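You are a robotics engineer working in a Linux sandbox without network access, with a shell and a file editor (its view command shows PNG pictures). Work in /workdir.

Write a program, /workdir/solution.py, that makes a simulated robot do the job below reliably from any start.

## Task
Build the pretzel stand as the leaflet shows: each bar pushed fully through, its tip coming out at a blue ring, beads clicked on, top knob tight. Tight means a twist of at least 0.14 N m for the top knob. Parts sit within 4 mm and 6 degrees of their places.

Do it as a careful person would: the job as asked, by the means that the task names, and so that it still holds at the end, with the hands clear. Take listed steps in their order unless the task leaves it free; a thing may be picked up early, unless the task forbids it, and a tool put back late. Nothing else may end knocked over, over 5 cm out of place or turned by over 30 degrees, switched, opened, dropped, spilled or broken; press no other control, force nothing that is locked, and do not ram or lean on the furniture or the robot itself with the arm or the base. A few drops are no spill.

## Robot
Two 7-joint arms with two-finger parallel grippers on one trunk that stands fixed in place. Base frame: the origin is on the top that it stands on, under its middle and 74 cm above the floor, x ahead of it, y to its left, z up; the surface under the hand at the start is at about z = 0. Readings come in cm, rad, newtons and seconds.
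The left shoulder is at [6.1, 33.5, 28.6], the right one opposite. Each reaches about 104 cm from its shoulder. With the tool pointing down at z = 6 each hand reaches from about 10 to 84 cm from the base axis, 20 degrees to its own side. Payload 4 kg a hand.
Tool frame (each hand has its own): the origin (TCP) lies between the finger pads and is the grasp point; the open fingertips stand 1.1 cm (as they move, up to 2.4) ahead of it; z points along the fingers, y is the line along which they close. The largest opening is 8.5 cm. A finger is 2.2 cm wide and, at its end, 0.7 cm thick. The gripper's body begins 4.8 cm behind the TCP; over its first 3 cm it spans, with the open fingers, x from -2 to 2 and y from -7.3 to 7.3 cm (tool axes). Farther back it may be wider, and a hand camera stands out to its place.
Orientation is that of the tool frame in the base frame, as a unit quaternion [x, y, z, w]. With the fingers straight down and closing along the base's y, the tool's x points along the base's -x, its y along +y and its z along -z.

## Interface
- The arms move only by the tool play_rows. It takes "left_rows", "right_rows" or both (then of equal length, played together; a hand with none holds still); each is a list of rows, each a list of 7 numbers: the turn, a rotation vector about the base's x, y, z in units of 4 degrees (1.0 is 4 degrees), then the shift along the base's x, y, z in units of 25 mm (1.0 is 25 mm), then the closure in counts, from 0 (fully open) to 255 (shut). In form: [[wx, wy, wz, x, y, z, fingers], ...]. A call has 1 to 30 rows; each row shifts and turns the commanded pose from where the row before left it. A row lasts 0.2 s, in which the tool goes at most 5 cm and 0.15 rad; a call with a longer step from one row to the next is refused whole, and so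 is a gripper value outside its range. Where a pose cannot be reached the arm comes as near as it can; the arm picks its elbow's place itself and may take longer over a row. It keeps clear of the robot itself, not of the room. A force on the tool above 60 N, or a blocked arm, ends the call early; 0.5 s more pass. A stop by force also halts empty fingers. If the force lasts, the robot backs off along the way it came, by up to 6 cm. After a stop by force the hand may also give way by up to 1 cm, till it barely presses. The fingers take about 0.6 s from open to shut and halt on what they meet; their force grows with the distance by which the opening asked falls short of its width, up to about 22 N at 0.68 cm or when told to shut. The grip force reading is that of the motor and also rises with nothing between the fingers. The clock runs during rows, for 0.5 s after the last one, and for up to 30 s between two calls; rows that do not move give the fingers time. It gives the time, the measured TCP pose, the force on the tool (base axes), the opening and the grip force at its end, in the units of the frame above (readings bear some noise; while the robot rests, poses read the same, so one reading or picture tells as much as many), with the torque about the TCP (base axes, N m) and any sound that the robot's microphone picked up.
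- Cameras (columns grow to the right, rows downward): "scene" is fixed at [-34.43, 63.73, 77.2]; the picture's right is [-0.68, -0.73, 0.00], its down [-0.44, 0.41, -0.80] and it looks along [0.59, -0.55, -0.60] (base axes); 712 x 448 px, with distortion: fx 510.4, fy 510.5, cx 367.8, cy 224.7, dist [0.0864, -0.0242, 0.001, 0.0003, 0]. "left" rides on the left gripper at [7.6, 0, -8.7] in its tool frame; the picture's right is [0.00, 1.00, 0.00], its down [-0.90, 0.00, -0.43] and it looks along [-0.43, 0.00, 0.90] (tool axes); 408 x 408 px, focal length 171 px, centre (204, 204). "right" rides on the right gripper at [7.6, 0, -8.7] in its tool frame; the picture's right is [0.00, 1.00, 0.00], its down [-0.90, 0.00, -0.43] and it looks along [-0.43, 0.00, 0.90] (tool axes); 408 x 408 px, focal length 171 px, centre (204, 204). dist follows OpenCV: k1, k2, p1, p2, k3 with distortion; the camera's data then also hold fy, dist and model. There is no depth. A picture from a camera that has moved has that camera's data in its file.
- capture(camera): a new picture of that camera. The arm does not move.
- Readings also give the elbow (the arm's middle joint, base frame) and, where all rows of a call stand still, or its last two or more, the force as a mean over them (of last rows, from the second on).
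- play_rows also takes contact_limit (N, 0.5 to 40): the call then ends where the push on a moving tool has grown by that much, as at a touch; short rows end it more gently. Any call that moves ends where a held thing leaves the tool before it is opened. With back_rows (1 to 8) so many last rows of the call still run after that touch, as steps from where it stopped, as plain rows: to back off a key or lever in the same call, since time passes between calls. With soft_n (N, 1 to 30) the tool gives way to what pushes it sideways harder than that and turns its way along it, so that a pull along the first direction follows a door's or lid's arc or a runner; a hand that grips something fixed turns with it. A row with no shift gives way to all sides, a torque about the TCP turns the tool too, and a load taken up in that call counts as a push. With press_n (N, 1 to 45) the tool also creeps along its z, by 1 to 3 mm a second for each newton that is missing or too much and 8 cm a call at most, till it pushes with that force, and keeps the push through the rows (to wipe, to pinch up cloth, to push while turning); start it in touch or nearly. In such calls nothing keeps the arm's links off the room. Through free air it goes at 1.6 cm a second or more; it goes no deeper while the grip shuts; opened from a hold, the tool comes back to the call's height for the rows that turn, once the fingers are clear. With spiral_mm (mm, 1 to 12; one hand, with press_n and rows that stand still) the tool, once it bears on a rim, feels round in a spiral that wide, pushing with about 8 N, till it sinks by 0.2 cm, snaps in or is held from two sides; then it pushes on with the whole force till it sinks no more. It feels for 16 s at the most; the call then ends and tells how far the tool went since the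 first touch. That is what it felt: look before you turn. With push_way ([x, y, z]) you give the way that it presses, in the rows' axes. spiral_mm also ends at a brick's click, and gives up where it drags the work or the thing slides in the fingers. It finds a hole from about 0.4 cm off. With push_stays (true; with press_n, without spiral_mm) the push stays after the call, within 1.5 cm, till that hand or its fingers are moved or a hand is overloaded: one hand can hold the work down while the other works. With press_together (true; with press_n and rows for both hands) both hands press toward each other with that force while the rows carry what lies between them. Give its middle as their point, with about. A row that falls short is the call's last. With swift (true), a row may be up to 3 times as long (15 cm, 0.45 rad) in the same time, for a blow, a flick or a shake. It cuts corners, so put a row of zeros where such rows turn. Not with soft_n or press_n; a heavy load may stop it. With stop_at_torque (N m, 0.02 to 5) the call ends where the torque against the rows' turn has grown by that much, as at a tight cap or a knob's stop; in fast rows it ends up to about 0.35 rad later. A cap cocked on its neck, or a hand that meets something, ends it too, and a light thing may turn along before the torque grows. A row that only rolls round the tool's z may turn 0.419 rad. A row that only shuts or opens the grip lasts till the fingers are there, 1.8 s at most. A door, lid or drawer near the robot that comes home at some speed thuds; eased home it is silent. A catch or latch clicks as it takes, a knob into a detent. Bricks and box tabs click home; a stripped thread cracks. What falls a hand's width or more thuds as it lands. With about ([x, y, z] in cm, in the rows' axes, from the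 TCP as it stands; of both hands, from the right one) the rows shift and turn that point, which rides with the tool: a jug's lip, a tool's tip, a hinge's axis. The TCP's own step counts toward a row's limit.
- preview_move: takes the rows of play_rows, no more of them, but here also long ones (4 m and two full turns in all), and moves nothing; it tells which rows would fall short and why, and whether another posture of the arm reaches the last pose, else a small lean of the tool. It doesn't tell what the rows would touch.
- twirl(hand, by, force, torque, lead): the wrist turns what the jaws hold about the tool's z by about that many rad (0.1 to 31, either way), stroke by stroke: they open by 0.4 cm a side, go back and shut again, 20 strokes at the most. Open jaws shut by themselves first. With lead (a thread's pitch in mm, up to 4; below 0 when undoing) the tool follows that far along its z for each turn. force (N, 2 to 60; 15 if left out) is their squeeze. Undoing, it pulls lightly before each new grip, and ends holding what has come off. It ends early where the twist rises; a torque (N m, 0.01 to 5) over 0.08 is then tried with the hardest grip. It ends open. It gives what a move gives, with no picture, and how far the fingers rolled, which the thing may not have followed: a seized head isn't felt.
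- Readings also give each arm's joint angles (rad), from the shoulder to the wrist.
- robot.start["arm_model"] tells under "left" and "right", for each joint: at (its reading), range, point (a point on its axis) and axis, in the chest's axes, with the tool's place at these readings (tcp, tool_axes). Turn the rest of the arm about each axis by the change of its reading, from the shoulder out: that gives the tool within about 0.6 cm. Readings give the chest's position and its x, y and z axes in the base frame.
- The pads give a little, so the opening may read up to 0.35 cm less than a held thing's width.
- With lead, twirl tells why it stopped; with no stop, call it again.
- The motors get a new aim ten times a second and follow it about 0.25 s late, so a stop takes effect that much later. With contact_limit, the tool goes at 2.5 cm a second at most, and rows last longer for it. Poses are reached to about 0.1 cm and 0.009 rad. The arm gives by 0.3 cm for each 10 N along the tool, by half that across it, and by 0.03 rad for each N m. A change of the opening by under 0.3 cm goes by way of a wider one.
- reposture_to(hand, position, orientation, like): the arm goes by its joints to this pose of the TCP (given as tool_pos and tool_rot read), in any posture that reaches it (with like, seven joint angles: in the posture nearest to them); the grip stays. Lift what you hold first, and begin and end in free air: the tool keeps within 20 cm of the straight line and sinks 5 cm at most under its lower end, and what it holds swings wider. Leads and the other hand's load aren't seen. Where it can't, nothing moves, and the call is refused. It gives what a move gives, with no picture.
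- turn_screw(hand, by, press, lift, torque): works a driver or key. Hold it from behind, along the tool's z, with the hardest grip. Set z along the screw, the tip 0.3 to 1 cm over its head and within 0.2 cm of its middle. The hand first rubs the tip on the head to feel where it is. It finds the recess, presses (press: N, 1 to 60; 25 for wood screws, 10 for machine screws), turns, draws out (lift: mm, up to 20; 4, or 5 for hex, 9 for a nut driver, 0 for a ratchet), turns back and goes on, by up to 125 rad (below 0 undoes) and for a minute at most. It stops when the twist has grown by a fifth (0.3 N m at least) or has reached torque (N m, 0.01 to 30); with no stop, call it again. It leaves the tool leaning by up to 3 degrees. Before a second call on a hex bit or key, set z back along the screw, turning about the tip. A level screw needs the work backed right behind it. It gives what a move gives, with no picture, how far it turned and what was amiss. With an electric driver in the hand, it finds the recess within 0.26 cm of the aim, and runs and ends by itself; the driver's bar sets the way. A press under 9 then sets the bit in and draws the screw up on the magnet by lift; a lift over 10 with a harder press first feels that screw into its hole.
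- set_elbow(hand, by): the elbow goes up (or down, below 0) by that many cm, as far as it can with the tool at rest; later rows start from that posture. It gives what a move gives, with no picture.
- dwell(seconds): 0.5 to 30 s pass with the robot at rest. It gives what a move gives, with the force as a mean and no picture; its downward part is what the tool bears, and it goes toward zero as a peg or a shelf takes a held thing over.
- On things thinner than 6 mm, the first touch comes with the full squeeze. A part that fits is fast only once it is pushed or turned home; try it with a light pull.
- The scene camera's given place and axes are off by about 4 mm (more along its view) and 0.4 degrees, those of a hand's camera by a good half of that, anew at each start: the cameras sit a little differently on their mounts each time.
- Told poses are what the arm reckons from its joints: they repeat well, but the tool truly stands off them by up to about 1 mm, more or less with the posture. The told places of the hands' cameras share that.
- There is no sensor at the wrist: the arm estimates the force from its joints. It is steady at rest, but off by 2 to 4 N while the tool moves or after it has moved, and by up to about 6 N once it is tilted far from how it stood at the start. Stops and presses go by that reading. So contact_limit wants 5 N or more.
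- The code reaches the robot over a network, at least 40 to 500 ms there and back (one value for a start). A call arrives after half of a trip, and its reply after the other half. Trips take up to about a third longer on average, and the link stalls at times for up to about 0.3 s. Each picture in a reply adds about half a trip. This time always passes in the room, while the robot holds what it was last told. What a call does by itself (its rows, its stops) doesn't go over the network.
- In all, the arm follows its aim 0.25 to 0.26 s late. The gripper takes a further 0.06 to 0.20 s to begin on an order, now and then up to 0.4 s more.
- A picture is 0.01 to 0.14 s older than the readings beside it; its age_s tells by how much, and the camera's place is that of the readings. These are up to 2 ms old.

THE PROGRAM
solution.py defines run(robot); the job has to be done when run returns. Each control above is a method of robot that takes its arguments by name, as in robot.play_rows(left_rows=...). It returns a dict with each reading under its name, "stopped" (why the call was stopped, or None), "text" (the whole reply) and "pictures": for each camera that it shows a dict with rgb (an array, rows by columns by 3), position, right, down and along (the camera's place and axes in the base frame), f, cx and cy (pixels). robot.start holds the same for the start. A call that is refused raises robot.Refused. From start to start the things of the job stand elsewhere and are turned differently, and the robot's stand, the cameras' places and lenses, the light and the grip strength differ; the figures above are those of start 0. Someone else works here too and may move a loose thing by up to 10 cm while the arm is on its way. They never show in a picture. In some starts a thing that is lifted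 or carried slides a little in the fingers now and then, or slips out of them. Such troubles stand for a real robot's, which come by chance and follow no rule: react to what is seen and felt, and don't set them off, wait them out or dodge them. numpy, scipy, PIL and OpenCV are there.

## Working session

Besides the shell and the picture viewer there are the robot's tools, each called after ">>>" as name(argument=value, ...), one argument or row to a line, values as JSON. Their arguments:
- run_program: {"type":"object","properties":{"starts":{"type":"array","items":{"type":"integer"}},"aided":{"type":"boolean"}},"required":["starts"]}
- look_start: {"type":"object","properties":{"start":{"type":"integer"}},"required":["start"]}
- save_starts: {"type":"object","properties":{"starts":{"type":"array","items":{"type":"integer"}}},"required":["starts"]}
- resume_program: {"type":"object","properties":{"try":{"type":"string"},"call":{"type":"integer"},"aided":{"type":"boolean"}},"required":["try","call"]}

Start 0 reads:
t: 0.0
left_tool_pos: [44.66, 10.98, 30.76]
left_tool_rot: [0.0, 1.0, 0.0, 0.0]
left_force: [0.0, 0.0, 0.0]
left_torque: [0.0, 0.0, 0.0]
left_opening: 8.51
left_grip_force: 0.1
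left_joint angles: [0.129, 0.391, -0.574, 1.436, 0.213, 1.377, 2.431]
left_elbow: [21.71, 31.59, 67.61]
right_tool_pos: [45.79, -29.28, 26.43]
right_tool_rot: [0.0, 1.0, 0.001, 0.001]
right_force: [0.0, 0.0, 0.0]
right_torque: [0.0, 0.0, 0.0]
right_opening: 8.51
right_grip_force: 0.0
right_joint angles: [-0.763, 0.724, -1.513, 1.67, 0.73, 1.456, 2.311]
right_elbow: [24.99, -52.8, 60.51]
chest position: [-0.01, -0.01, 28.58]
chest axes: [[1.0, 0.0, 0.0], [0.0, 1.0, 0.0], [0.0, 0.0, 1.0]]
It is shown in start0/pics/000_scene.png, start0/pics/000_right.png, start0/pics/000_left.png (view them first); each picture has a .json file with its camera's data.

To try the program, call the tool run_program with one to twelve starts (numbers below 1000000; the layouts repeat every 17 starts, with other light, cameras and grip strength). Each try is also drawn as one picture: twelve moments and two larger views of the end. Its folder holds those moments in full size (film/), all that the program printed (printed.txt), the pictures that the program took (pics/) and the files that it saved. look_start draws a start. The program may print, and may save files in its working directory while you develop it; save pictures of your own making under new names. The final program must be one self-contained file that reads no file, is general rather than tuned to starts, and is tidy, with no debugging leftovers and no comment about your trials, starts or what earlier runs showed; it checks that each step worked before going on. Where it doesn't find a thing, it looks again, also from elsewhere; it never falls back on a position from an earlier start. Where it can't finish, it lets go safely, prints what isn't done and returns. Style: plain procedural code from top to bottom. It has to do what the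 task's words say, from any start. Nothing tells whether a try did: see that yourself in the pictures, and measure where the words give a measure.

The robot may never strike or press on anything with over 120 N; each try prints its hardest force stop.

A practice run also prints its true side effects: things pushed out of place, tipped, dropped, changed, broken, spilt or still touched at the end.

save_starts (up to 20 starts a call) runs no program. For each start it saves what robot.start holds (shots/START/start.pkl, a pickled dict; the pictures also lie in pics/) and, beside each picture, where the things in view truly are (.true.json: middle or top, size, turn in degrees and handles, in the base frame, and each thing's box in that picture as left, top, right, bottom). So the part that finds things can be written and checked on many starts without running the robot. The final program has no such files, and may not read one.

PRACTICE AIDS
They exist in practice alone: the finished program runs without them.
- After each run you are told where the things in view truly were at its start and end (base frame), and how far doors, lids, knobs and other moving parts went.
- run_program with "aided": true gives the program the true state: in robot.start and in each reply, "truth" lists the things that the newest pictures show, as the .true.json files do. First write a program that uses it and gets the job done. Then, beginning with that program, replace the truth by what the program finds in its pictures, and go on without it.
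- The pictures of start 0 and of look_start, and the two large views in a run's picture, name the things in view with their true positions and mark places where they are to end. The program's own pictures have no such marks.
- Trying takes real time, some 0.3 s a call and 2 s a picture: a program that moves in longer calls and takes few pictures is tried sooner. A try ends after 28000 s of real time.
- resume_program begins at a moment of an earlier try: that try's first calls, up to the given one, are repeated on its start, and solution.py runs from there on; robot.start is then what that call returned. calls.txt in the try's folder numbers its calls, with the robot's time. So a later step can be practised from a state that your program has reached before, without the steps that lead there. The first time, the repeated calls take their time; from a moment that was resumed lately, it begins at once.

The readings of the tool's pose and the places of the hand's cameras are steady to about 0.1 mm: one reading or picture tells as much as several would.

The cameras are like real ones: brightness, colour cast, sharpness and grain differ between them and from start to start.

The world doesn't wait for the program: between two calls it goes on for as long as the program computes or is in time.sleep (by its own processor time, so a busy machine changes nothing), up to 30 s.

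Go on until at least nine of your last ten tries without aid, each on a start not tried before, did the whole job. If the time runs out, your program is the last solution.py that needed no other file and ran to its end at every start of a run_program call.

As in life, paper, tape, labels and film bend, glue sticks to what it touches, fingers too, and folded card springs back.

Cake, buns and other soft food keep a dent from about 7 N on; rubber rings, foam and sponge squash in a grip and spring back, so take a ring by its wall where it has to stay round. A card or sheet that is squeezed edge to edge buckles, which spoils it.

```bash
cd /workdir; ls -laR . | head -50; cat start0/pics/*.json; nproc; free -g; python3 -V
```

```text
.:
total 16
drwxr-xr-x  4 agent agent 4096 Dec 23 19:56 .
drwxr-xr-x 22 root  root  4096 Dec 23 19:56 ..
drwxr-xr-x  2 agent agent 4096 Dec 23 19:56 pics
drwxr-xr-x  3 agent agent 4096 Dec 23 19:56 start0

./pics:
total 8
drwxr-xr-x 2 agent agent 4096 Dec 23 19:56 .
drwxr-xr-x 4 agent agent 4096 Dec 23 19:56 ..

./start0:
total 12
drwxr-xr-x 3 agent agent 4096 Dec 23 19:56 .
drwxr-xr-x 4 agent agent 4096 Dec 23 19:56 ..
drwxr-xr-x 2 agent agent 4096 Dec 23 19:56 pics

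./start0/pics:
total 908
drwxr-xr-x 2 agent agent   4096 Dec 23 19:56 .
drwxr-xr-x 3 agent agent   4096 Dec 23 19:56 ..
-rw-r--r-- 1 agent agent    185 Jan  1  1970 000_left.json
-rw-r--r-- 1 agent agent 251133 Jan  1  1970 000_left.png
-rw-r--r-- 1 agent agent    194 Jan  1  1970 000_right.json
-rw-r--r-- 1 agent agent 198397 Jan  1  1970 000_right.png
-rw-r--r-- 1 agent agent    273 Jan  1  1970 000_scene.json
-rw-r--r-- 1 agent agent 454330 Jan  1  1970 000_scene.png
{"position": [37.11, 11.07, 39.5], "right": [0.0, 1.0, 0.0009], "down": [0.9024, -0.0004, 0.431], "along": [0.431, 0.0008, -0.9024], "f": 171.3, "cx": 204.0, "cy": 204.0, "age_s": 0.02}{"position": [38.22, -29.45, 35.05], "right": [-0.0006, 1.0, 0.0029], "down": [0.9019, -0.0007, 0.4317], "along": [0.4317, 0.0028, -0.9019], "f": 171.3, "cx": 204.0, "cy": 204.0, "age_s": 0.031}{"position": [-34.43, 63.73, 77.2], "right": [-0.6843, -0.7292, 0.0], "down": [-0.4351, 0.4083, -0.8025], "along": [0.5852, -0.5492, -0.5967], "f": 510.4, "cx": 367.8, "cy": 224.7, "fy": 510.5, "dist": [0.0864, -0.0242, 0.001, 0.0003, 0], "model": "radial", "age_s": 0.044}2
               total        used        free      shared  buff/cache   available
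Mem:               3           0           3           0           0           3
Swap:              0           0           0
Python 3.13.15
```

View /workdir/start0/pics/000_scene.png

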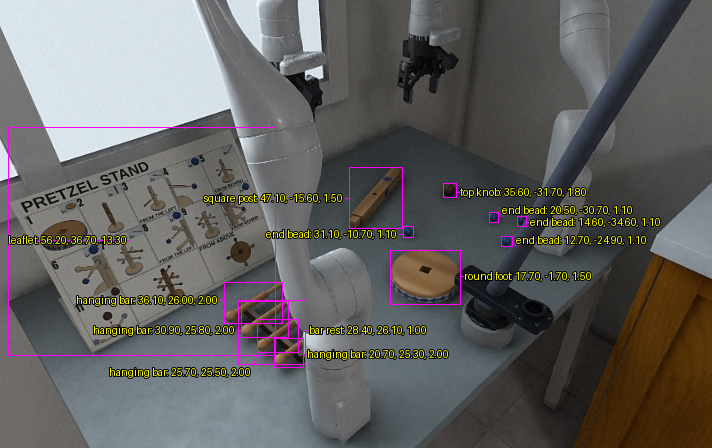

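View /workdir/start0/pics/000_right.png

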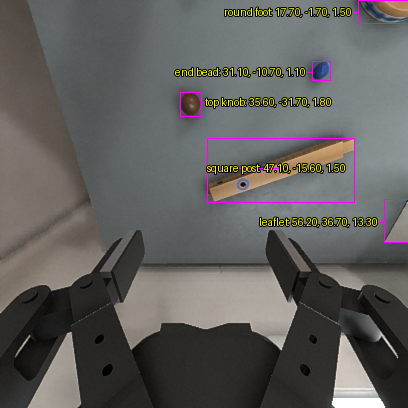

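View /workdir/start0/pics/000_left.png

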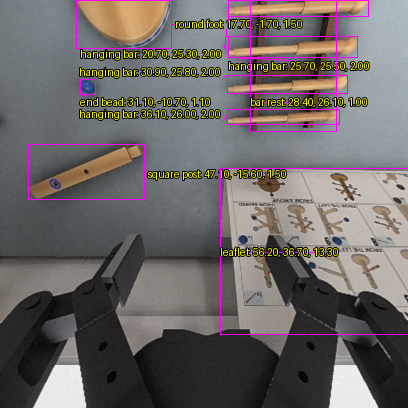

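>>> save_starts(
  starts=[0,1,2,3,4,5,6,7,8,9,10,11,12,13,14,15,16],
)

```text
shots/0: start.pkl, pics/000_scene.true.json, pics/000_right.true.json, pics/000_left.true.json
shots/1: start.pkl, pics/000_scene.true.json, pics/000_right.true.json, pics/000_left.true.json
shots/2: start.pkl, pics/000_scene.true.json, pics/000_right.true.json, pics/000_left.true.json
shots/3: start.pkl, pics/000_scene.true.json, pics/000_right.true.json, pics/000_left.true.json
shots/4: start.pkl, pics/000_scene.true.json, pics/000_right.true.json, pics/000_left.true.json
shots/5: start.pkl, pics/000_scene.true.json, pics/000_right.true.json, pics/000_left.true.json
shots/6: start.pkl, pics/000_scene.true.json, pics/000_right.true.json, pics/000_left.true.json
shots/7: start.pkl, pics/000_scene.true.json, pics/000_right.true.json, pics/000_left.true.json
shots/8: start.pkl, pics/000_scene.true.json, pics/000_right.true.json, pics/000_left.true.json
shots/9: start.pkl, pics/000_scene.true.json, pics/000_right.true.json, pics/000_left.true.json
shots/10: start.pkl, pics/000_scene.true.json, pics/000_right.true.json, pics/000_left.true.json
shots/11: start.pkl, pics/000_scene.true.json, pics/000_right.true.json, pics/000_left.true.json
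shots/12: start.pkl, pics/000_scene.true.json, pics/000_right.true.json, pics/000_left.true.json
shots/13: start.pkl, pics/000_scene.true.json, pics/000_right.true.json, pics/000_left.true.json
shots/14: start.pkl, pics/000_scene.true.json, pics/000_right.true.json, pics/000_left.true.json
shots/15: start.pkl, pics/000_scene.true.json, pics/000_right.true.json, pics/000_left.true.json
shots/16: start.pkl, pics/000_scene.true.json, pics/000_right.true.json, pics/000_left.true.json
```

>>> look_start(
  start=1,
)

```text
t: 0.0
left_tool_pos: [54.32, 0.69, 34.32]
left_tool_rot: [0.0, 1.0, 0.0, 0.0]
left_force: [0.0, 0.0, 0.0]
left_torque: [0.0, 0.0, 0.0]
left_opening: 8.53
left_grip_force: 0.1
left_joint angles: [0.452, 0.726, -0.393, 0.723, 0.26, 1.728, 2.431]
left_elbow: [31.21, 21.39, 60.18]
right_tool_pos: [43.68, -51.27, 28.92]
right_tool_rot: [0.0, 1.0, 0.0, 0.0]
right_force: [0.0, 0.0, 0.0]
right_torque: [0.0, 0.0, 0.0]
right_opening: 8.53
right_grip_force: 0.0
right_joint angles: [0.037, 0.314, 0.668, 1.599, -0.201, 1.299, -2.48]
right_elbow: [19.41, -33.2, 68.5]
chest position: [0.01, -0.02, 28.58]
chest axes: [[1.0, 0.0, 0.0], [0.0, 1.0, 0.0], [0.0, 0.0, 1.0]]
pictures: runs/002_start1/pics/000_scene.png, runs/002_start1/pics/000_right.png, runs/002_start1/pics/000_left.png
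```

```bash
cd /workdir; ls -R shots/0 runs; cat shots/0/pics/000_scene.true.json; echo; python3 -c "
import pickle
d=pickle.load(open('shots/0/start.pkl','rb'))
for k,v in d.items():
    if k=='pictures':
        for c,p in v.items(): print(c,{a:(b.shape if a=='rgb' else b) for a,b in p.items()})
    else: print(k,repr(v))
"; pip list 2>/dev/null
```

```text
runs:
002_start1

runs/002_start1:
pics

runs/002_start1/pics:
000_left.json
000_left.png
000_right.json
000_right.png
000_scene.json
000_scene.png

shots/0:
pics
start.pkl

shots/0/pics:
000_left.json
000_left.png
000_left.true.json
000_right.json
000_right.png
000_right.true.json
000_scene.json
000_scene.png
000_scene.true.json
{"time_s": 0.0, "things": [{"name": "round foot", "centre": [17.7, -1.7, 1.5], "size": [15.0, 15.0, 3.0], "yaw": -162.0, "tilt": 0, "foot_top_z": [0.0, 3.0], "box": [390, 250, 460, 304]}, {"name": "square post", "centre": [47.1, -15.6, 1.5], "size": [3.0, 3.0, 28.1], "yaw": -71.0, "tilt": 90, "foot_top_z": [0.0, 3.0], "box": [349, 167, 402, 228]}, {"name": "hanging bar", "centre": [20.7, 25.3, 2.0], "size": [2.3, 2.3, 21.1], "yaw": -177.0, "tilt": 90, "foot_top_z": [0.7, 3.3], "box": [274, 338, 303, 367]}, {"name": "hanging bar", "centre": [25.7, 25.5, 2.0], "size": [2.3, 2.3, 21.1], "yaw": 3.0, "tilt": 90, "foot_top_z": [0.7, 3.3], "box": [257, 319, 298, 352]}, {"name": "hanging bar", "centre": [30.9, 25.8, 2.0], "size": [2.3, 2.3, 21.1], "yaw": 3.0, "tilt": 90, "foot_top_z": [0.7, 3.3], "box": [241, 301, 288, 337]}, {"name": "hanging bar", "centre": [36.1, 26.0, 2.0], "size": [2.3, 2.3, 21.1], "yaw": 3.0, "tilt": 90, "foot_top_z": [0.7, 3.3], "box": [224, 282, 282, 323]}, {"name": "end bead", "centre": [31.1, -10.7, 1.1], "size": [2.3, 2.3, 2.1], "yaw": 108.0, "tilt": 0, "foot_top_z": [0.0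, 2.1], "box": [403, 226, 413, 237]}, {"name": "end bead", "centre": [20.5, -30.7, 1.1], "size": [2.3, 2.3, 2.1], "yaw": 48.0, "tilt": 0, "foot_top_z": [0.0, 2.1], "box": [489, 212, 498, 222]}, {"name": "end bead", "centre": [12.7, -24.9, 1.1], "size": [2.3, 2.3, 2.1], "yaw": 81.0, "tilt": 0, "foot_top_z": [0.0, 2.1], "box": [501, 236, 512, 246]}, {"name": "end bead", "centre": [14.6, -34.6, 1.1], "size": [2.3, 2.3, 2.1], "yaw": -177.0, "tilt": 0, "foot_top_z": [0.0, 2.1], "box": [517, 216, 526, 226]}, {"name": "top knob", "centre": [35.6, -31.7, 1.8], "size": [3.5, 3.5, 3.6], "yaw": -75.0, "tilt": 0, "foot_top_z": [0.0, 3.6], "box": [443, 183, 456, 197]}, {"name": "leaflet", "centre": [56.2, 36.7, 13.3], "size": [42.0, 19.3, 26.5], "yaw": -91.0, "tilt": 0, "foot_top_z": [0.0, 26.5], "box": [8, 127, 275, 355]}, {"name": "bar rest", "centre": [28.4, 26.1, 1.0], "size": [12.0, 19.6, 2.0], "yaw": -87.0, "tilt": 0, "foot_top_z": [0.0, 2.0], "box": [238, 300, 305, 364]}]}
stopped None
text 't: 0.0\nleft_tool_pos: [44.66, 10.98, 30.76]\nleft_tool_rot: [0.0, 1.0, 0.0, 0.0]\nleft_force: [0.0, 0.0, 0.0]\nleft_torque: [0.0, 0.0, 0.0]\nleft_opening: 8.51\nleft_grip_force: 0.1\nleft_joint angles: [0.129, 0.391, -0.574, 1.436, 0.213, 1.377, 2.431]\nleft_elbow: [21.71, 31.59, 67.61]\nright_tool_pos: [45.79, -29.28, 26.43]\nright_tool_rot: [0.0, 1.0, 0.001, 0.001]\nright_force: [0.0, 0.0, 0.0]\nright_torque: [0.0, 0.0, 0.0]\nright_opening: 8.51\nright_grip_force: 0.0\nright_joint angles: [-0.763, 0.724, -1.513, 1.67, 0.73, 1.456, 2.311]\nright_elbow: [24.99, -52.8, 60.51]\nchest position: [-0.01, -0.01, 28.58]\nchest axes: [[1.0, 0.0, 0.0], [0.0, 1.0, 0.0], [0.0, 0.0, 1.0]]'
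t 0.0
left_tool_pos [44.66, 10.98, 30.76]
left_tool_rot [0.0, 1.0, 0.0, 0.0]
left_force [0.0, 0.0, 0.0]
left_torque [0.0, 0.0, 0.0]
left_opening 8.51
left_grip_force 0.1
left_joint angles [0.129, 0.391, -0.574, 1.436, 0.213, 1.377, 2.431]
left_elbow [21.71, 31.59, 67.61]
right_tool_pos [45.79, -29.28, 26.43]
right_tool_rot [0.0, 1.0, 0.001, 0.001]
right_force [0.0, 0.0, 0.0]
right_torque [0.0, 0.0, 0.0]
right_opening 8.51
right_grip_force 0.0
right_joint angles [-0.763, 0.724, -1.513, 1.67, 0.73, 1.456, 2.311]
right_elbow [24.99, -52.8, 60.51]
chest position [-0.01, -0.01, 28.58]
chest axes [[1.0, 0.0, 0.0], [0.0, 1.0, 0.0], [0.0, 0.0, 1.0]]
scene {'position': array([-34.43,  63.73,  77.2 ]), 'right': array([-0.6843, -0.7292,  0.    ]), 'down': array([-0.4351,  0.4083, -0.8025]), 'along': array([ 0.5852, -0.5492, -0.5967]), 'f': 510.4, 'cx': 367.8, 'cy': 224.7, 'fy': 510.5, 'dist': array([ 0.0864, -0.0242,  0.001 ,  0.0003,  0.    ]), 'model': 'radial', 'age_s': 0.044, 'rgb': (448, 712, 3)}
right {'position': array([ 38.22, -29.45,  35.05]), 'right': array([-6.0e-04,  1.0e+00,  2.9e-03]), 'down': array([ 9.019e-01, -7.000e-04,  4.317e-01]), 'along': array([ 0.4317,  0.0028, -0.9019]), 'f': 171.3, 'cx': 204.0, 'cy': 204.0, 'age_s': 0.031, 'rgb': (408, 408, 3)}
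left {'position': array([37.11, 11.07, 39.5 ]), 'right': array([0.e+00, 1.e+00, 9.e-04]), 'down': array([ 9.024e-01, -4.000e-04,  4.310e-01]), 'along': array([ 4.310e-01,  8.000e-04, -9.024e-01]), 'f': 171.3, 'cx': 204.0, 'cy': 204.0, 'age_s': 0.02, 'rgb': (408, 408, 3)}
arm_model {'left': {'at': [0.12915, 0.3906, -0.57456, 1.43588, 0.21241, 1.37689, 2.43177], 'range': [[-3.05433, 3.05433], [-2.19911, 2.19911], [-3.05433, 3.05433], [0.03491, 2.53073], [-3.05433, 3.05433], [-2.04204, 2.04204], [-3.05433, 3.05433]], 'point': [[6.0, 33.0, -12.83], [6.07, 33.53, 0.0], [14.09, 33.13, 19.46], [21.65, 31.61, 39.04], [36.78, 17.79, 35.17], [44.65, 11.0, 33.13], [44.64, 10.98, 16.38]], 'axis': [[0.0, 0.0, -1.0], [0.1287, 0.9917, 0.0], [0.3776, -0.049, 0.9247], [0.6064, 0.7677, -0.2069], [0.7442, -0.6397, -0.1924], [0.6519, 0.7583, 0.0], [0.0002, -0.0002, -1.0]], 'slides': [False, False, False, False, False, False, False], 'tcp': [44.64, 10.98, 2.18], 'tool_axes': [[-1.0, 0.0003, -0.0002], [0.0003, 1.0, -0.0002], [0.0002, -0.0002, -1.0]]}, 'right': {'at': [-0.76306, 0.72484, -1.51285, 1.67098, 0.7292, 1.45526, 2.31099], 'range': [[-3.05433, 3.05433], [-2.19911, 2.19911], [-3.05433, 3.05433], [0.03491, 2.53073], [-3.05433, 3.05433], [-2.04204, 2.04204], [-3.05433, 3.05433]], 'point': [[6.0, -33.0, -12.83], [5.63, -33.39, 0.0], [15.27, -43.49, 15.75], [25.03, -52.77, 31.93], [38.67, -37.12, 29.99], [45.75, -29.34, 28.79], [45.76, -29.3, 12.04]], 'axis': [[0.0, 0.0, 1.0], [0.6912, 0.7227, 0.0], [-0.4791, 0.4582, -0.7487], [-0.5001, 0.5585, 0.6618], [-0.6698, -0.7338, 0.1132], [-0.7386, 0.6741, -0.0001], [-0.0015, -0.0014, 1.0]], 'slides': [False, False, False, False, False, False, False], 'tcp': [45.79, -29.28, -2.16], 'tool_axes': [[-1.0, -0.0004, -0.0015], [-0.0004, 1.0, 0.0014], [0.0015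, 0.0014, -1.0]]}}
```

View /workdir/runs/002_start1/pics/000_scene.png

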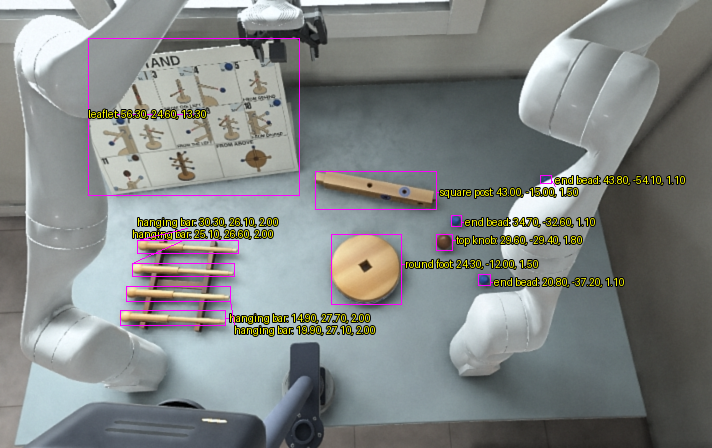

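```bash
cd /workdir; mkdir -p tmp; cat > tmp/mont.py <<'E'
import pickle,cv2,numpy as np,json
S=[pickle.load(open(f'shots/{i}/start.pkl','rb')) for i in range(17)]
for k,rng in enumerate([range(0,6),range(6,12),range(12,17)]):
    ims=[cv2.resize(S[i]['pictures']['scene']['rgb'],(712,448)) for i in rng]
    for i,im in zip(rng,ims): cv2.putText(im,str(i),(10,30),0,1,(255,0,0),2)
    while len(ims)<6: ims.append(np.zeros_like(ims[0]))
    m=np.vstack([np.hstack(ims[j:j+2]) for j in (0,2,4)])
    cv2.imwrite(f'tmp/m{k}.png',m[...,::-1])
for i,s in enumerate(S):
    print(i,s['left_tool_pos'],s['right_tool_pos'],s['chest position'],{c:(p['rgb'].shape,p['f'],np.round(p['position'],1).tolist()) for c,p in s['pictures'].items()})
    th={}
    for c in ('scene','left','right'):
        for t in json.load(open(f'shots/{i}/pics/000_{c}.true.json'))['things']:
            th[(t['name'],tuple(t['centre']))]=t
    for k in sorted(th): t=th[k]; print('    ',t['name'],t['centre'],t['size'],t['yaw'],t['tilt'])
E
python3 tmp/mont.py
```

```text
0 [44.66, 10.98, 30.76] [45.79, -29.28, 26.43] [-0.01, -0.01, 28.58] {'scene': ((448, 712, 3), 510.4, [-34.4, 63.7, 77.2]), 'right': ((408, 408, 3), 171.3, [38.2, -29.4, 35.0]), 'left': ((408, 408, 3), 171.3, [37.1, 11.1, 39.5])}
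     bar rest [28.4, 26.1, 1.0] [12.0, 19.6, 2.0] -87.0 0
     end bead [12.7, -24.9, 1.1] [2.3, 2.3, 2.1] 81.0 0
     end bead [14.6, -34.6, 1.1] [2.3, 2.3, 2.1] -177.0 0
     end bead [20.5, -30.7, 1.1] [2.3, 2.3, 2.1] 48.0 0
     end bead [31.1, -10.7, 1.1] [2.3, 2.3, 2.1] 108.0 0
     hanging bar [20.7, 25.3, 2.0] [2.3, 2.3, 21.1] -177.0 90
     hanging bar [25.7, 25.5, 2.0] [2.3, 2.3, 21.1] 3.0 90
     hanging bar [30.9, 25.8, 2.0] [2.3, 2.3, 21.1] 3.0 90
     hanging bar [36.1, 26.0, 2.0] [2.3, 2.3, 21.1] 3.0 90
     leaflet [56.2, 36.7, 13.3] [42.0, 19.3, 26.5] -91.0 0
     round foot [17.7, -1.7, 1.5] [15.0, 15.0, 3.0] -162.0 0
     square post [47.1, -15.6, 1.5] [3.0, 3.0, 28.1] -71.0 90
     top knob [35.6, -31.7, 1.8] [3.5, 3.5, 3.6] -75.0 0
1 [54.32, 0.69, 34.32] [43.68, -51.27, 28.92] [0.01, -0.02, 28.58] {'scene': ((448, 712, 3), 538.8, [-11.3, -10.7, 111.7]), 'right': ((408, 408, 3), 171.3, [36.2, -51.3, 37.6]), 'left': ((408, 408, 3), 171.3, [46.7, 0.8, 43.0])}
     end bead [19.0, -48.6, 1.1] [2.3, 2.3, 2.1] 61.0 0
     end bead [20.8, -37.2, 1.1] [2.3, 2.3, 2.1] 89.0 0
     end bead [34.7, -32.6, 1.1] [2.3, 2.3, 2.1] 81.0 0
     end bead [43.8, -54.1, 1.1] [2.3, 2.3, 2.1] -66.0 0
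     hanging bar [14.9, 27.7, 2.0] [2.3, 2.3, 21.1] 174.0 90
     hanging bar [19.9, 27.1, 2.0] [2.3, 2.3, 21.1] -6.0 90
     hanging bar [25.1, 26.6, 2.0] [2.3, 2.3, 21.1] -6.0 90
     hanging bar [30.3, 26.1, 2.0] [2.3, 2.3, 21.1] -6.0 90
     leaflet [56.3, 24.6, 13.3] [42.0, 19.3, 26.5] -84.0 0
     round foot [24.3, -12.0, 1.5] [15.0, 15.0, 3.0] -58.0 0
     square post [43.0, -15.0, 1.5] [3.0, 3.0, 28.1] -106.0 90
     top knob [29.6, -29.4, 1.8] [3.5, 3.5, 3.6] 84.0 0
2 [47.35, 61.59, 26.9] [37.36, 4.44, 34.0] [0.0, -0.01, 28.58] {'scene': ((448, 712, 3), 583.2, [-26.0, -44.6, 76.6]), 'right': ((408, 408, 3), 171.3, [29.8, 4.6, 42.7]), 'left': ((408, 408, 3), 171.3, [39.8, 61.5, 35.6])}
     bar rest [26.1, 36.7, 1.0] [12.0, 19.6, 2.0] -96.0 0
     end bead [14.5, -5.7, 1.1] [2.3, 2.3, 2.1] -14.0 0
     end bead [16.4, -22.2, 1.1] [2.3, 2.3, 2.1] 153.0 0
     end bead [21.5, -18.4, 1.1] [2.3, 2.3, 2.1] 100.0 0
     end bead [32.6, -17.5, 1.1] [2.3, 2.3, 2.1] -66.0 0
     hanging bar [18.4, 37.1, 2.0] [2.3, 2.3, 21.1] 174.0 90
     hanging bar [23.4, 36.6, 2.0] [2.3, 2.3, 21.1] -6.0 90
     hanging bar [28.6, 36.0, 2.0] [2.3, 2.3, 21.1] -6.0 90
     hanging bar [33.7, 35.4, 2.0] [2.3, 2.3, 21.1] -6.0 90
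     leaflet [59.2, 48.2, 13.3] [42.0, 19.3, 26.5] -83.0 0
     round foot [20.3, 14.4, 1.5] [15.0, 15.0, 3.0] 0.0 0
     square post [42.9, 2.6, 1.5] [3.0, 3.0, 28.1] -110.0 90
     top knob [29.1, -6.5, 1.8] [3.5, 3.5, 3.6] 60.0 0
3 [36.01, 11.05, 35.32] [40.45, -21.92, 35.29] [0.0, -0.0, 28.58] {'scene': ((448, 712, 3), 549.7, [-22.4, 74.6, 75.6]), 'right': ((408, 408, 3), 171.3, [32.9, -22.1, 43.9]), 'left': ((408, 408, 3), 171.3, [28.5, 11.2, 44.1])}
     bar rest [33.7, 26.3, 1.0] [12.0, 19.6, 2.0] -83.0 0
     end bead [18.1, -30.4, 1.1] [2.3, 2.3, 2.1] 19.0 0
     end bead [33.1, -34.2, 1.1] [2.3, 2.3, 2.1] -35.0 0
     end bead [35.3, -12.6, 1.1] [2.3, 2.3, 2.1] -44.0 0
     end bead [38.3, -40.8, 1.1] [2.3, 2.3, 2.1] 19.0 0
     hanging bar [26.1, 24.9, 2.0] [2.3, 2.3, 21.1] -172.0 90
     hanging bar [31.1, 25.5, 2.0] [2.3, 2.3, 21.1] 7.0 90
     hanging bar [36.2, 26.2, 2.0] [2.3, 2.3, 21.1] 7.0 90
     hanging bar [41.4, 26.9, 2.0] [2.3, 2.3, 21.1] 7.0 90
     leaflet [60.1, 33.0, 13.3] [42.0, 19.3, 26.5] -94.0 0
     round foot [16.1, -7.3, 1.5] [15.0, 15.0, 3.0] 166.0 0
     square post [43.5, -17.0, 1.5] [3.0, 3.0, 28.1] -79.0 90
     top knob [32.6, -23.8, 1.8] [3.5, 3.5, 3.6] -135.0 0
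4 [54.3, -2.23, 28.62] [50.77, -43.24, 31.53] [0.01, 0.02, 28.58] {'scene': ((448, 712, 3), 534.4, [-15.9, 71.7, 73.0]), 'right': ((408, 408, 3), 171.3, [43.2, -43.4, 40.2]), 'left': ((408, 408, 3), 171.3, [46.8, -2.2, 37.3])}
     end bead [21.4, -37.6, 1.1] [2.3, 2.3, 2.1] -159.0 0
     end bead [30.0, -38.6, 1.1] [2.3, 2.3, 2.1] 154.0 0
     end bead [31.9, -31.4, 1.1] [2.3, 2.3, 2.1] -86.0 0
     end bead [35.4, -48.4, 1.1] [2.3, 2.3, 2.1] -169.0 0
     hanging bar [21.3, 25.1, 2.0] [2.3, 2.3, 21.1] -169.0 90
     hanging bar [26.3, 26.0, 2.0] [2.3, 2.3, 21.1] 11.0 90
     hanging bar [31.4, 27.0, 2.0] [2.3, 2.3, 21.1] 11.0 90
     hanging bar [36.5, 28.0, 2.0] [2.3, 2.3, 21.1] 11.0 90
     leaflet [56.9, 29.8, 13.3] [42.0, 19.3, 26.5] -89.0 0
     round foot [15.4, -18.3, 1.5] [15.0, 15.0, 3.0] 178.0 0
     square post [45.1, -30.6, 1.5] [3.0, 3.0, 28.1] -102.0 90
     top knob [30.7, -24.2, 1.8] [3.5, 3.5, 3.6] 179.0 0
5 [54.29, 2.31, 31.17] [44.3, -44.31, 29.54] [0.0, -0.01, 28.59] {'scene': ((448, 712, 3), 466.5, [-1.6, -10.8, 110.3]), 'right': ((408, 408, 3), 171.3, [36.7, -44.2, 38.2]), 'left': ((408, 408, 3), 171.3, [46.6, 2.3, 39.9])}
     end bead [22.4, -26.7, 1.1] [2.3, 2.3, 2.1] -87.0 0
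     end bead [24.3, -31.8, 1.1] [2.3, 2.3, 2.1] 175.0 0
     end bead [28.2, -39.0, 1.1] [2.3, 2.3, 2.1] 149.0 0
     end bead [34.2, -44.0, 1.1] [2.3, 2.3, 2.1] -102.0 0
     hanging bar [20.0, 29.3, 2.0] [2.3, 2.3, 21.1] 148.0 90
     hanging bar [24.3, 26.6, 2.0] [2.3, 2.3, 21.1] -32.0 90
     hanging bar [28.7, 23.9, 2.0] [2.3, 2.3, 21.1] -32.0 90
     hanging bar [33.1, 21.1, 2.0] [2.3, 2.3, 21.1] -32.0 90
     leaflet [57.6, 28.2, 13.3] [42.0, 19.3, 26.5] -85.0 0
     round foot [22.4, -11.7, 1.5] [15.0, 15.0, 3.0] 149.0 0
     square post [46.0, -24.0, 1.5] [3.0, 3.0, 28.1] -96.0 90
     top knob [38.2, -22.7, 1.8] [3.5, 3.5, 3.6] -75.0 0
6 [48.57, 49.85, 29.2] [45.59, -5.79, 28.33] [0.0, 0.01, 28.57] {'scene': ((448, 712, 3), 599.9, [-51.9, 94.5, 105.7]), 'right': ((408, 408, 3), 171.3, [37.9, -5.8, 37.0]), 'left': ((408, 408, 3), 171.3, [41.1, 49.8, 37.9])}
     bar rest [25.7, 43.0, 1.0] [12.0, 19.6, 2.0] -82.0 0
     end bead [16.9, -18.3, 1.1] [2.3, 2.3, 2.1] 23.0 0
     end bead [19.7, -29.3, 1.1] [2.3, 2.3, 2.1] -74.0 0
     end bead [31.6, -15.7, 1.1] [2.3, 2.3, 2.1] -120.0 0
     end bead [36.2, -22.6, 1.1] [2.3, 2.3, 2.1] -142.0 0
     hanging bar [18.1, 41.5, 2.0] [2.3, 2.3, 21.1] -172.0 90
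     hanging bar [23.1, 42.2, 2.0] [2.3, 2.3, 21.1] 8.0 90
     hanging bar [28.2, 42.9, 2.0] [2.3, 2.3, 21.1] 8.0 90
     hanging bar [33.4, 43.7, 2.0] [2.3, 2.3, 21.1] 8.0 90
     leaflet [61.0, 52.3, 13.3] [42.0, 19.3, 26.5] -88.0 0
     round foot [43.5, 20.1, 1.5] [15.0, 15.0, 3.0] -163.0 0
     square post [43.9, -9.2, 1.5] [3.0, 3.0, 28.1] -99.0 90
     top knob [33.2, -5.7, 1.8] [3.5, 3.5, 3.6] -105.0 0
7 [54.22, 4.19, 34.45] [39.07, -37.75, 32.75] [0.01, 0.01, 28.58] {'scene': ((448, 712, 3), 599.9, [-6.5, 76.9, 124.2]), 'right': ((408, 408, 3), 171.3, [31.5, -37.6, 41.4]), 'left': ((408, 408, 3), 171.3, [46.6, 4.1, 43.2])}
     end bead [16.9, -40.2, 1.1] [2.3, 2.3, 2.1] -150.0 0
     end bead [17.0, -31.0, 1.1] [2.3, 2.3, 2.1] 11.0 0
     end bead [27.2, -36.0, 1.1] [2.3, 2.3, 2.1] -84.0 0
     end bead [31.3, -37.7, 1.1] [2.3, 2.3, 2.1] -86.0 0
     hanging bar [21.7, 31.0, 2.0] [2.3, 2.3, 21.1] 150.0 90
     hanging bar [26.1, 28.5, 2.0] [2.3, 2.3, 21.1] -30.0 90
     hanging bar [30.6, 25.9, 2.0] [2.3, 2.3, 21.1] -30.0 90
     hanging bar [35.1, 23.3, 2.0] [2.3, 2.3, 21.1] -30.0 90
     leaflet [56.7, 29.9, 13.3] [42.0, 19.3, 26.5] -98.0 0
     round foot [17.5, -5.0, 1.5] [15.0, 15.0, 3.0] 9.0 0
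     square post [47.4, -14.4, 1.5] [3.0, 3.0, 28.1] -88.0 90
     top knob [32.9, -30.0, 1.8] [3.5, 3.5, 3.6] 49.0 0
8 [37.42, -3.84, 26.5] [37.86, -38.98, 32.98] [0.01, -0.02, 28.6] {'scene': ((448, 712, 3), 599.9, [-39.3, -68.9, 78.8]), 'right': ((408, 408, 3), 171.3, [30.1, -39.0, 41.6]), 'left': ((408, 408, 3), 171.3, [29.9, -3.9, 35.2])}
     bar rest [26.1, 21.6, 1.0] [12.0, 19.6, 2.0] -67.0 0
     end bead [21.8, -32.5, 1.1] [2.3, 2.3, 2.1] 150.0 0
     end bead [22.1, -42.6, 1.1] [2.3, 2.3, 2.1] 108.0 0
     end bead [27.7, -36.7, 1.1] [2.3, 2.3, 2.1] -13.0 0
     end bead [32.3, -58.5, 1.1] [2.3, 2.3, 2.1] 122.0 0
     hanging bar [19.2, 18.1, 2.0] [2.3, 2.3, 21.1] -157.0 90
     hanging bar [23.8, 20.1, 2.0] [2.3, 2.3, 21.1] 23.0 90
     hanging bar [28.6, 22.2, 2.0] [2.3, 2.3, 21.1] 23.0 90
     hanging bar [33.4, 24.3, 2.0] [2.3, 2.3, 21.1] 23.0 90
     leaflet [57.5, 28.1, 13.3] [42.0, 19.3, 26.5] -91.0 0
     round foot [24.4, -12.2, 1.5] [15.0, 15.0, 3.0] 25.0 0
     square post [42.8, -21.9, 1.5] [3.0, 3.0, 28.1] -68.0 90
     top knob [34.1, -43.3, 1.8] [3.5, 3.5, 3.6] -165.0 0
9 [53.65, 8.45, 34.56] [36.0, -28.59, 34.23] [0.01, 0.0, 28.59] {'scene': ((448, 712, 3), 599.9, [-10.8, 70.4, 77.3]), 'right': ((408, 408, 3), 171.3, [28.3, -28.7, 42.9]), 'left': ((408, 408, 3), 171.3, [46.2, 8.5, 43.3])}
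     bar rest [30.5, 25.9, 1.0] [12.0, 19.6, 2.0] -63.0 0
     end bead [18.8, -21.8, 1.1] [2.3, 2.3, 2.1] 95.0 0
     end bead [34.5, -48.6, 1.1] [2.3, 2.3, 2.1] 88.0 0
     end bead [35.1, -36.0, 1.1] [2.3, 2.3, 2.1] -93.0 0
     end bead [36.4, -28.1, 1.1] [2.3, 2.3, 2.1] -68.0 0
     hanging bar [23.9, 22.0, 2.0] [2.3, 2.3, 21.1] -153.0 90
     hanging bar [28.4, 24.3, 2.0] [2.3, 2.3, 21.1] 27.0 90
     hanging bar [33.0, 26.7, 2.0] [2.3, 2.3, 21.1] 27.0 90
     hanging bar [37.6, 29.1, 2.0] [2.3, 2.3, 21.1] 27.0 90
     leaflet [59.4, 28.6, 13.3] [42.0, 19.3, 26.5] -89.0 0
     round foot [17.5, -6.2, 1.5] [15.0, 15.0, 3.0] -47.0 0
     square post [43.9, -15.3, 1.5] [3.0, 3.0, 28.1] -90.0 90
     top knob [29.2, -27.3, 1.8] [3.5, 3.5, 3.6] 166.0 0
10 [41.21, 52.33, 32.0] [37.59, 1.27, 26.7] [-0.0, 0.0, 28.57] {'scene': ((448, 712, 3), 574.6, [55.6, 105.0, 75.9]), 'right': ((408, 408, 3), 171.3, [30.1, 1.4, 35.3]), 'left': ((408, 408, 3), 171.3, [33.6, 52.3, 40.7])}
     bar rest [44.4, 50.9, 1.0] [12.0, 19.6, 2.0] -112.0 0
     end bead [3.8, 11.6, 1.1] [2.3, 2.3, 2.1] -51.0 0
     end bead [15.1, 9.3, 1.1] [2.3, 2.3, 2.1] 66.0 0
     end bead [19.6, 12.0, 1.1] [2.3, 2.3, 2.1] 60.0 0
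     hanging bar [37.0, 53.4, 2.0] [2.3, 2.3, 21.1] 158.0 90
     hanging bar [41.7, 51.5, 2.0] [2.3, 2.3, 21.1] -22.0 90
     hanging bar [46.6, 49.6, 2.0] [2.3, 2.3, 21.1] -22.0 90
     hanging bar [51.4, 47.7, 2.0] [2.3, 2.3, 21.1] -22.0 90
     leaflet [69.3, 33.1, 13.3] [42.0, 19.3, 26.5] -131.0 0
     round foot [27.6, 28.4, 1.5] [15.0, 15.0, 3.0] 60.0 0
     square post [27.3, 6.3, 1.5] [3.0, 3.0, 28.1] -133.0 90
     top knob [10.4, 17.6, 1.8] [3.5, 3.5, 3.6] 120.0 0
11 [45.14, 8.98, 27.09] [44.56, -31.1, 29.13] [0.01, -0.0, 28.58] {'scene': ((448, 712, 3), 599.9, [-50.6, 94.6, 94.6]), 'right': ((408, 408, 3), 171.3, [36.9, -31.1, 37.8]), 'left': ((408, 408, 3), 171.3, [37.6, 8.9, 35.8])}
     bar rest [25.1, 27.8, 1.0] [12.0, 19.6, 2.0] -120.0 0
     end bead [6.7, -20.8, 1.1] [2.3, 2.3, 2.1] 123.0 0
     end bead [22.8, -41.7, 1.1] [2.3, 2.3, 2.1] 61.0 0
     end bead [24.7, -29.0, 1.1] [2.3, 2.3, 2.1] 35.0 0
     end bead [29.3, -41.6, 1.1] [2.3, 2.3, 2.1] -96.0 0
     hanging bar [18.2, 31.2, 2.0] [2.3, 2.3, 21.1] 150.0 90
     hanging bar [22.6, 28.7, 2.0] [2.3, 2.3, 21.1] -30.0 90
     hanging bar [27.1, 26.1, 2.0] [2.3, 2.3, 21.1] -30.0 90
     hanging bar [31.6, 23.5, 2.0] [2.3, 2.3, 21.1] -30.0 90
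     leaflet [55.4, 37.7, 13.3] [42.0, 19.3, 26.5] -93.0 0
     round foot [16.4, -0.6, 1.5] [15.0, 15.0, 3.0] 146.0 0
     square post [39.6, -10.9, 1.5] [3.0, 3.0, 28.1] -120.0 90
     top knob [17.7, -28.4, 1.8] [3.5, 3.5, 3.6] -103.0 0
12 [42.22, 52.69, 34.55] [37.42, 3.41, 30.19] [0.0, -0.0, 28.59] {'scene': ((448, 712, 3), 420.0, [-13.7, -40.5, 90.7]), 'right': ((408, 408, 3), 171.3, [30.0, 3.4, 38.8]), 'left': ((408, 408, 3), 171.3, [34.6, 52.7, 43.3])}
     bar rest [31.8, 45.9, 1.0] [12.0, 19.6, 2.0] -101.0 0
     end bead [6.2, -9.6, 1.1] [2.3, 2.3, 2.1] 10.0 0
     end bead [13.8, -5.4, 1.1] [2.3, 2.3, 2.1] -99.0 0
     end bead [19.8, -5.1, 1.1] [2.3, 2.3, 2.1] -128.0 0
     end bead [24.1, -21.5, 1.1] [2.3, 2.3, 2.1] -155.0 0
     hanging bar [24.2, 46.9, 2.0] [2.3, 2.3, 21.1] 169.0 90
     hanging bar [29.1, 46.0, 2.0] [2.3, 2.3, 21.1] -11.0 90
     hanging bar [34.2, 45.0, 2.0] [2.3, 2.3, 21.1] -11.0 90
     hanging bar [39.3, 44.0, 2.0] [2.3, 2.3, 21.1] -11.0 90
     leaflet [57.3, 45.9, 13.3] [42.0, 19.3, 26.5] -80.0 0
     round foot [21.3, 15.9, 1.5] [15.0, 15.0, 3.0] 77.0 0
     square post [44.2, 2.6, 1.5] [3.0, 3.0, 28.1] -79.0 90
     top knob [26.4, -2.5, 1.8] [3.5, 3.5, 3.6] 101.0 0
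13 [54.36, -1.07, 28.41] [47.86, -39.04, 32.65] [0.01, 0.0, 28.58] {'scene': ((448, 712, 3), 599.9, [-26.9, 101.1, 93.9]), 'right': ((408, 408, 3), 171.3, [40.2, -39.0, 41.3]), 'left': ((408, 408, 3), 171.3, [46.9, -1.1, 37.2])}
     end bead [20.0, -26.0, 1.1] [2.3, 2.3, 2.1] 116.0 0
     end bead [27.8, -26.1, 1.1] [2.3, 2.3, 2.1] 168.0 0
     end bead [29.6, -43.9, 1.1] [2.3, 2.3, 2.1] -65.0 0
     end bead [32.3, -32.2, 1.1] [2.3, 2.3, 2.1] 170.0 0
     hanging bar [21.1, 19.5, 2.0] [2.3, 2.3, 21.1] 32.0 90
     hanging bar [25.5, 22.3, 2.0] [2.3, 2.3, 21.1] 32.0 90
     hanging bar [29.9, 25.1, 2.0] [2.3, 2.3, 21.1] 32.0 90
     leaflet [57.3, 32.2, 13.3] [42.0, 19.3, 26.5] -91.0 0
     round foot [17.7, -11.9, 1.5] [15.0, 15.0, 3.0] 124.0 0
     square post [40.2, -27.5, 1.5] [3.0, 3.0, 28.1] -85.0 90
     top knob [33.1, -19.8, 1.8] [3.5, 3.5, 3.6] 58.0 0
14 [46.07, 51.2, 34.31] [37.41, 4.34, 30.86] [0.01, 0.01, 28.58] {'scene': ((448, 712, 3), 531.4, [-28.5, 73.2, 86.8]), 'right': ((408, 408, 3), 171.3, [29.8, 4.4, 39.5]), 'left': ((408, 408, 3), 171.3, [38.4, 51.2, 43.0])}
     bar rest [32.7, 47.0, 1.0] [12.0, 19.6, 2.0] -77.0 0
     end bead [12.7, -9.3, 1.1] [2.3, 2.3, 2.1] -90.0 0
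     end bead [16.1, 0.6, 1.1] [2.3, 2.3, 2.1] -60.0 0
     end bead [30.6, -4.0, 1.1] [2.3, 2.3, 2.1] 66.0 0
     hanging bar [25.2, 44.8, 2.0] [2.3, 2.3, 21.1] -167.0 90
     hanging bar [30.1, 46.0, 2.0] [2.3, 2.3, 21.1] 13.0 90
     hanging bar [35.2, 47.2, 2.0] [2.3, 2.3, 21.1] 13.0 90
     hanging bar [40.3, 48.4, 2.0] [2.3, 2.3, 21.1] 13.0 90
     leaflet [58.0, 47.6, 13.3] [42.0, 19.3, 26.5] -90.0 0
     round foot [26.0, 22.8, 1.5] [15.0, 15.0, 3.0] -180.0 0
     square post [44.1, 2.6, 1.5] [3.0, 3.0, 28.1] -101.0 90
     top knob [31.1, -12.9, 1.8] [3.5, 3.5, 3.6] -114.0 0
15 [53.71, 8.34, 28.88] [43.6, -32.42, 26.51] [-0.01, 0.0, 28.57] {'scene': ((448, 712, 3), 526.1, [-19.3, 80.6, 75.0]), 'right': ((408, 408, 3), 171.3, [36.0, -32.5, 35.2]), 'left': ((408, 408, 3), 171.3, [46.2, 8.4, 37.6])}
     bar rest [24.1, 26.3, 1.0] [12.0, 19.6, 2.0] -108.0 0
     end bead [15.9, -23.8, 1.1] [2.3, 2.3, 2.1] -90.0 0
     end bead [16.7, -34.8, 1.1] [2.3, 2.3, 2.1] -113.0 0
     end bead [23.5, -21.2, 1.1] [2.3, 2.3, 2.1] -114.0 0
     end bead [26.0, -35.7, 1.1] [2.3, 2.3, 2.1] -64.0 0
     hanging bar [16.6, 28.2, 2.0] [2.3, 2.3, 21.1] 162.0 90
     hanging bar [21.4, 26.6, 2.0] [2.3, 2.3, 21.1] -18.0 90
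     hanging bar [26.4, 25.1, 2.0] [2.3, 2.3, 21.1] -18.0 90
     hanging bar [31.3, 23.5, 2.0] [2.3, 2.3, 21.1] -18.0 90
     leaflet [55.8, 40.9, 13.3] [42.0, 19.3, 26.5] -95.0 0
     round foot [24.1, -7.0, 1.5] [15.0, 15.0, 3.0] -157.0 0
     square post [42.0, -18.8, 1.5] [3.0, 3.0, 28.1] -91.0 90
     top knob [35.4, -25.7, 1.8] [3.5, 3.5, 3.6] -93.0 0
16 [36.77, 7.75, 32.91] [46.19, -28.6, 31.42] [-0.02, 0.0, 28.58] {'scene': ((448, 712, 3), 536.1, [-25.5, 69.8, 72.0]), 'right': ((408, 408, 3), 171.3, [38.5, -28.6, 40.0]), 'left': ((408, 408, 3), 171.3, [29.3, 7.7, 41.7])}
     bar rest [30.9, 28.0, 1.0] [12.0, 19.6, 2.0] -100.0 0
     end bead [13.6, -29.4, 1.1] [2.3, 2.3, 2.1] 151.0 0
     end bead [20.3, -31.1, 1.1] [2.3, 2.3, 2.1] 82.0 0
     end bead [32.5, -51.2, 1.1] [2.3, 2.3, 2.1] 173.0 0
     end bead [37.3, -19.0, 1.1] [2.3, 2.3, 2.1] 40.0 0
     hanging bar [23.2, 28.9, 2.0] [2.3, 2.3, 21.1] 170.0 90
     hanging bar [28.2, 28.0, 2.0] [2.3, 2.3, 21.1] -10.0 90
     hanging bar [33.4, 27.2, 2.0] [2.3, 2.3, 21.1] -10.0 90
     hanging bar [38.5, 26.3, 2.0] [2.3, 2.3, 21.1] -10.0 90
     leaflet [59.5, 32.7, 13.3] [42.0, 19.3, 26.5] -91.0 0
     round foot [23.3, -11.3, 1.5] [15.0, 15.0, 3.0] 21.0 0
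     square post [49.1, -21.1, 1.5] [3.0, 3.0, 28.1] -105.0 90
     top knob [31.5, -29.3, 1.8] [3.5, 3.5, 3.6] 130.0 0
```

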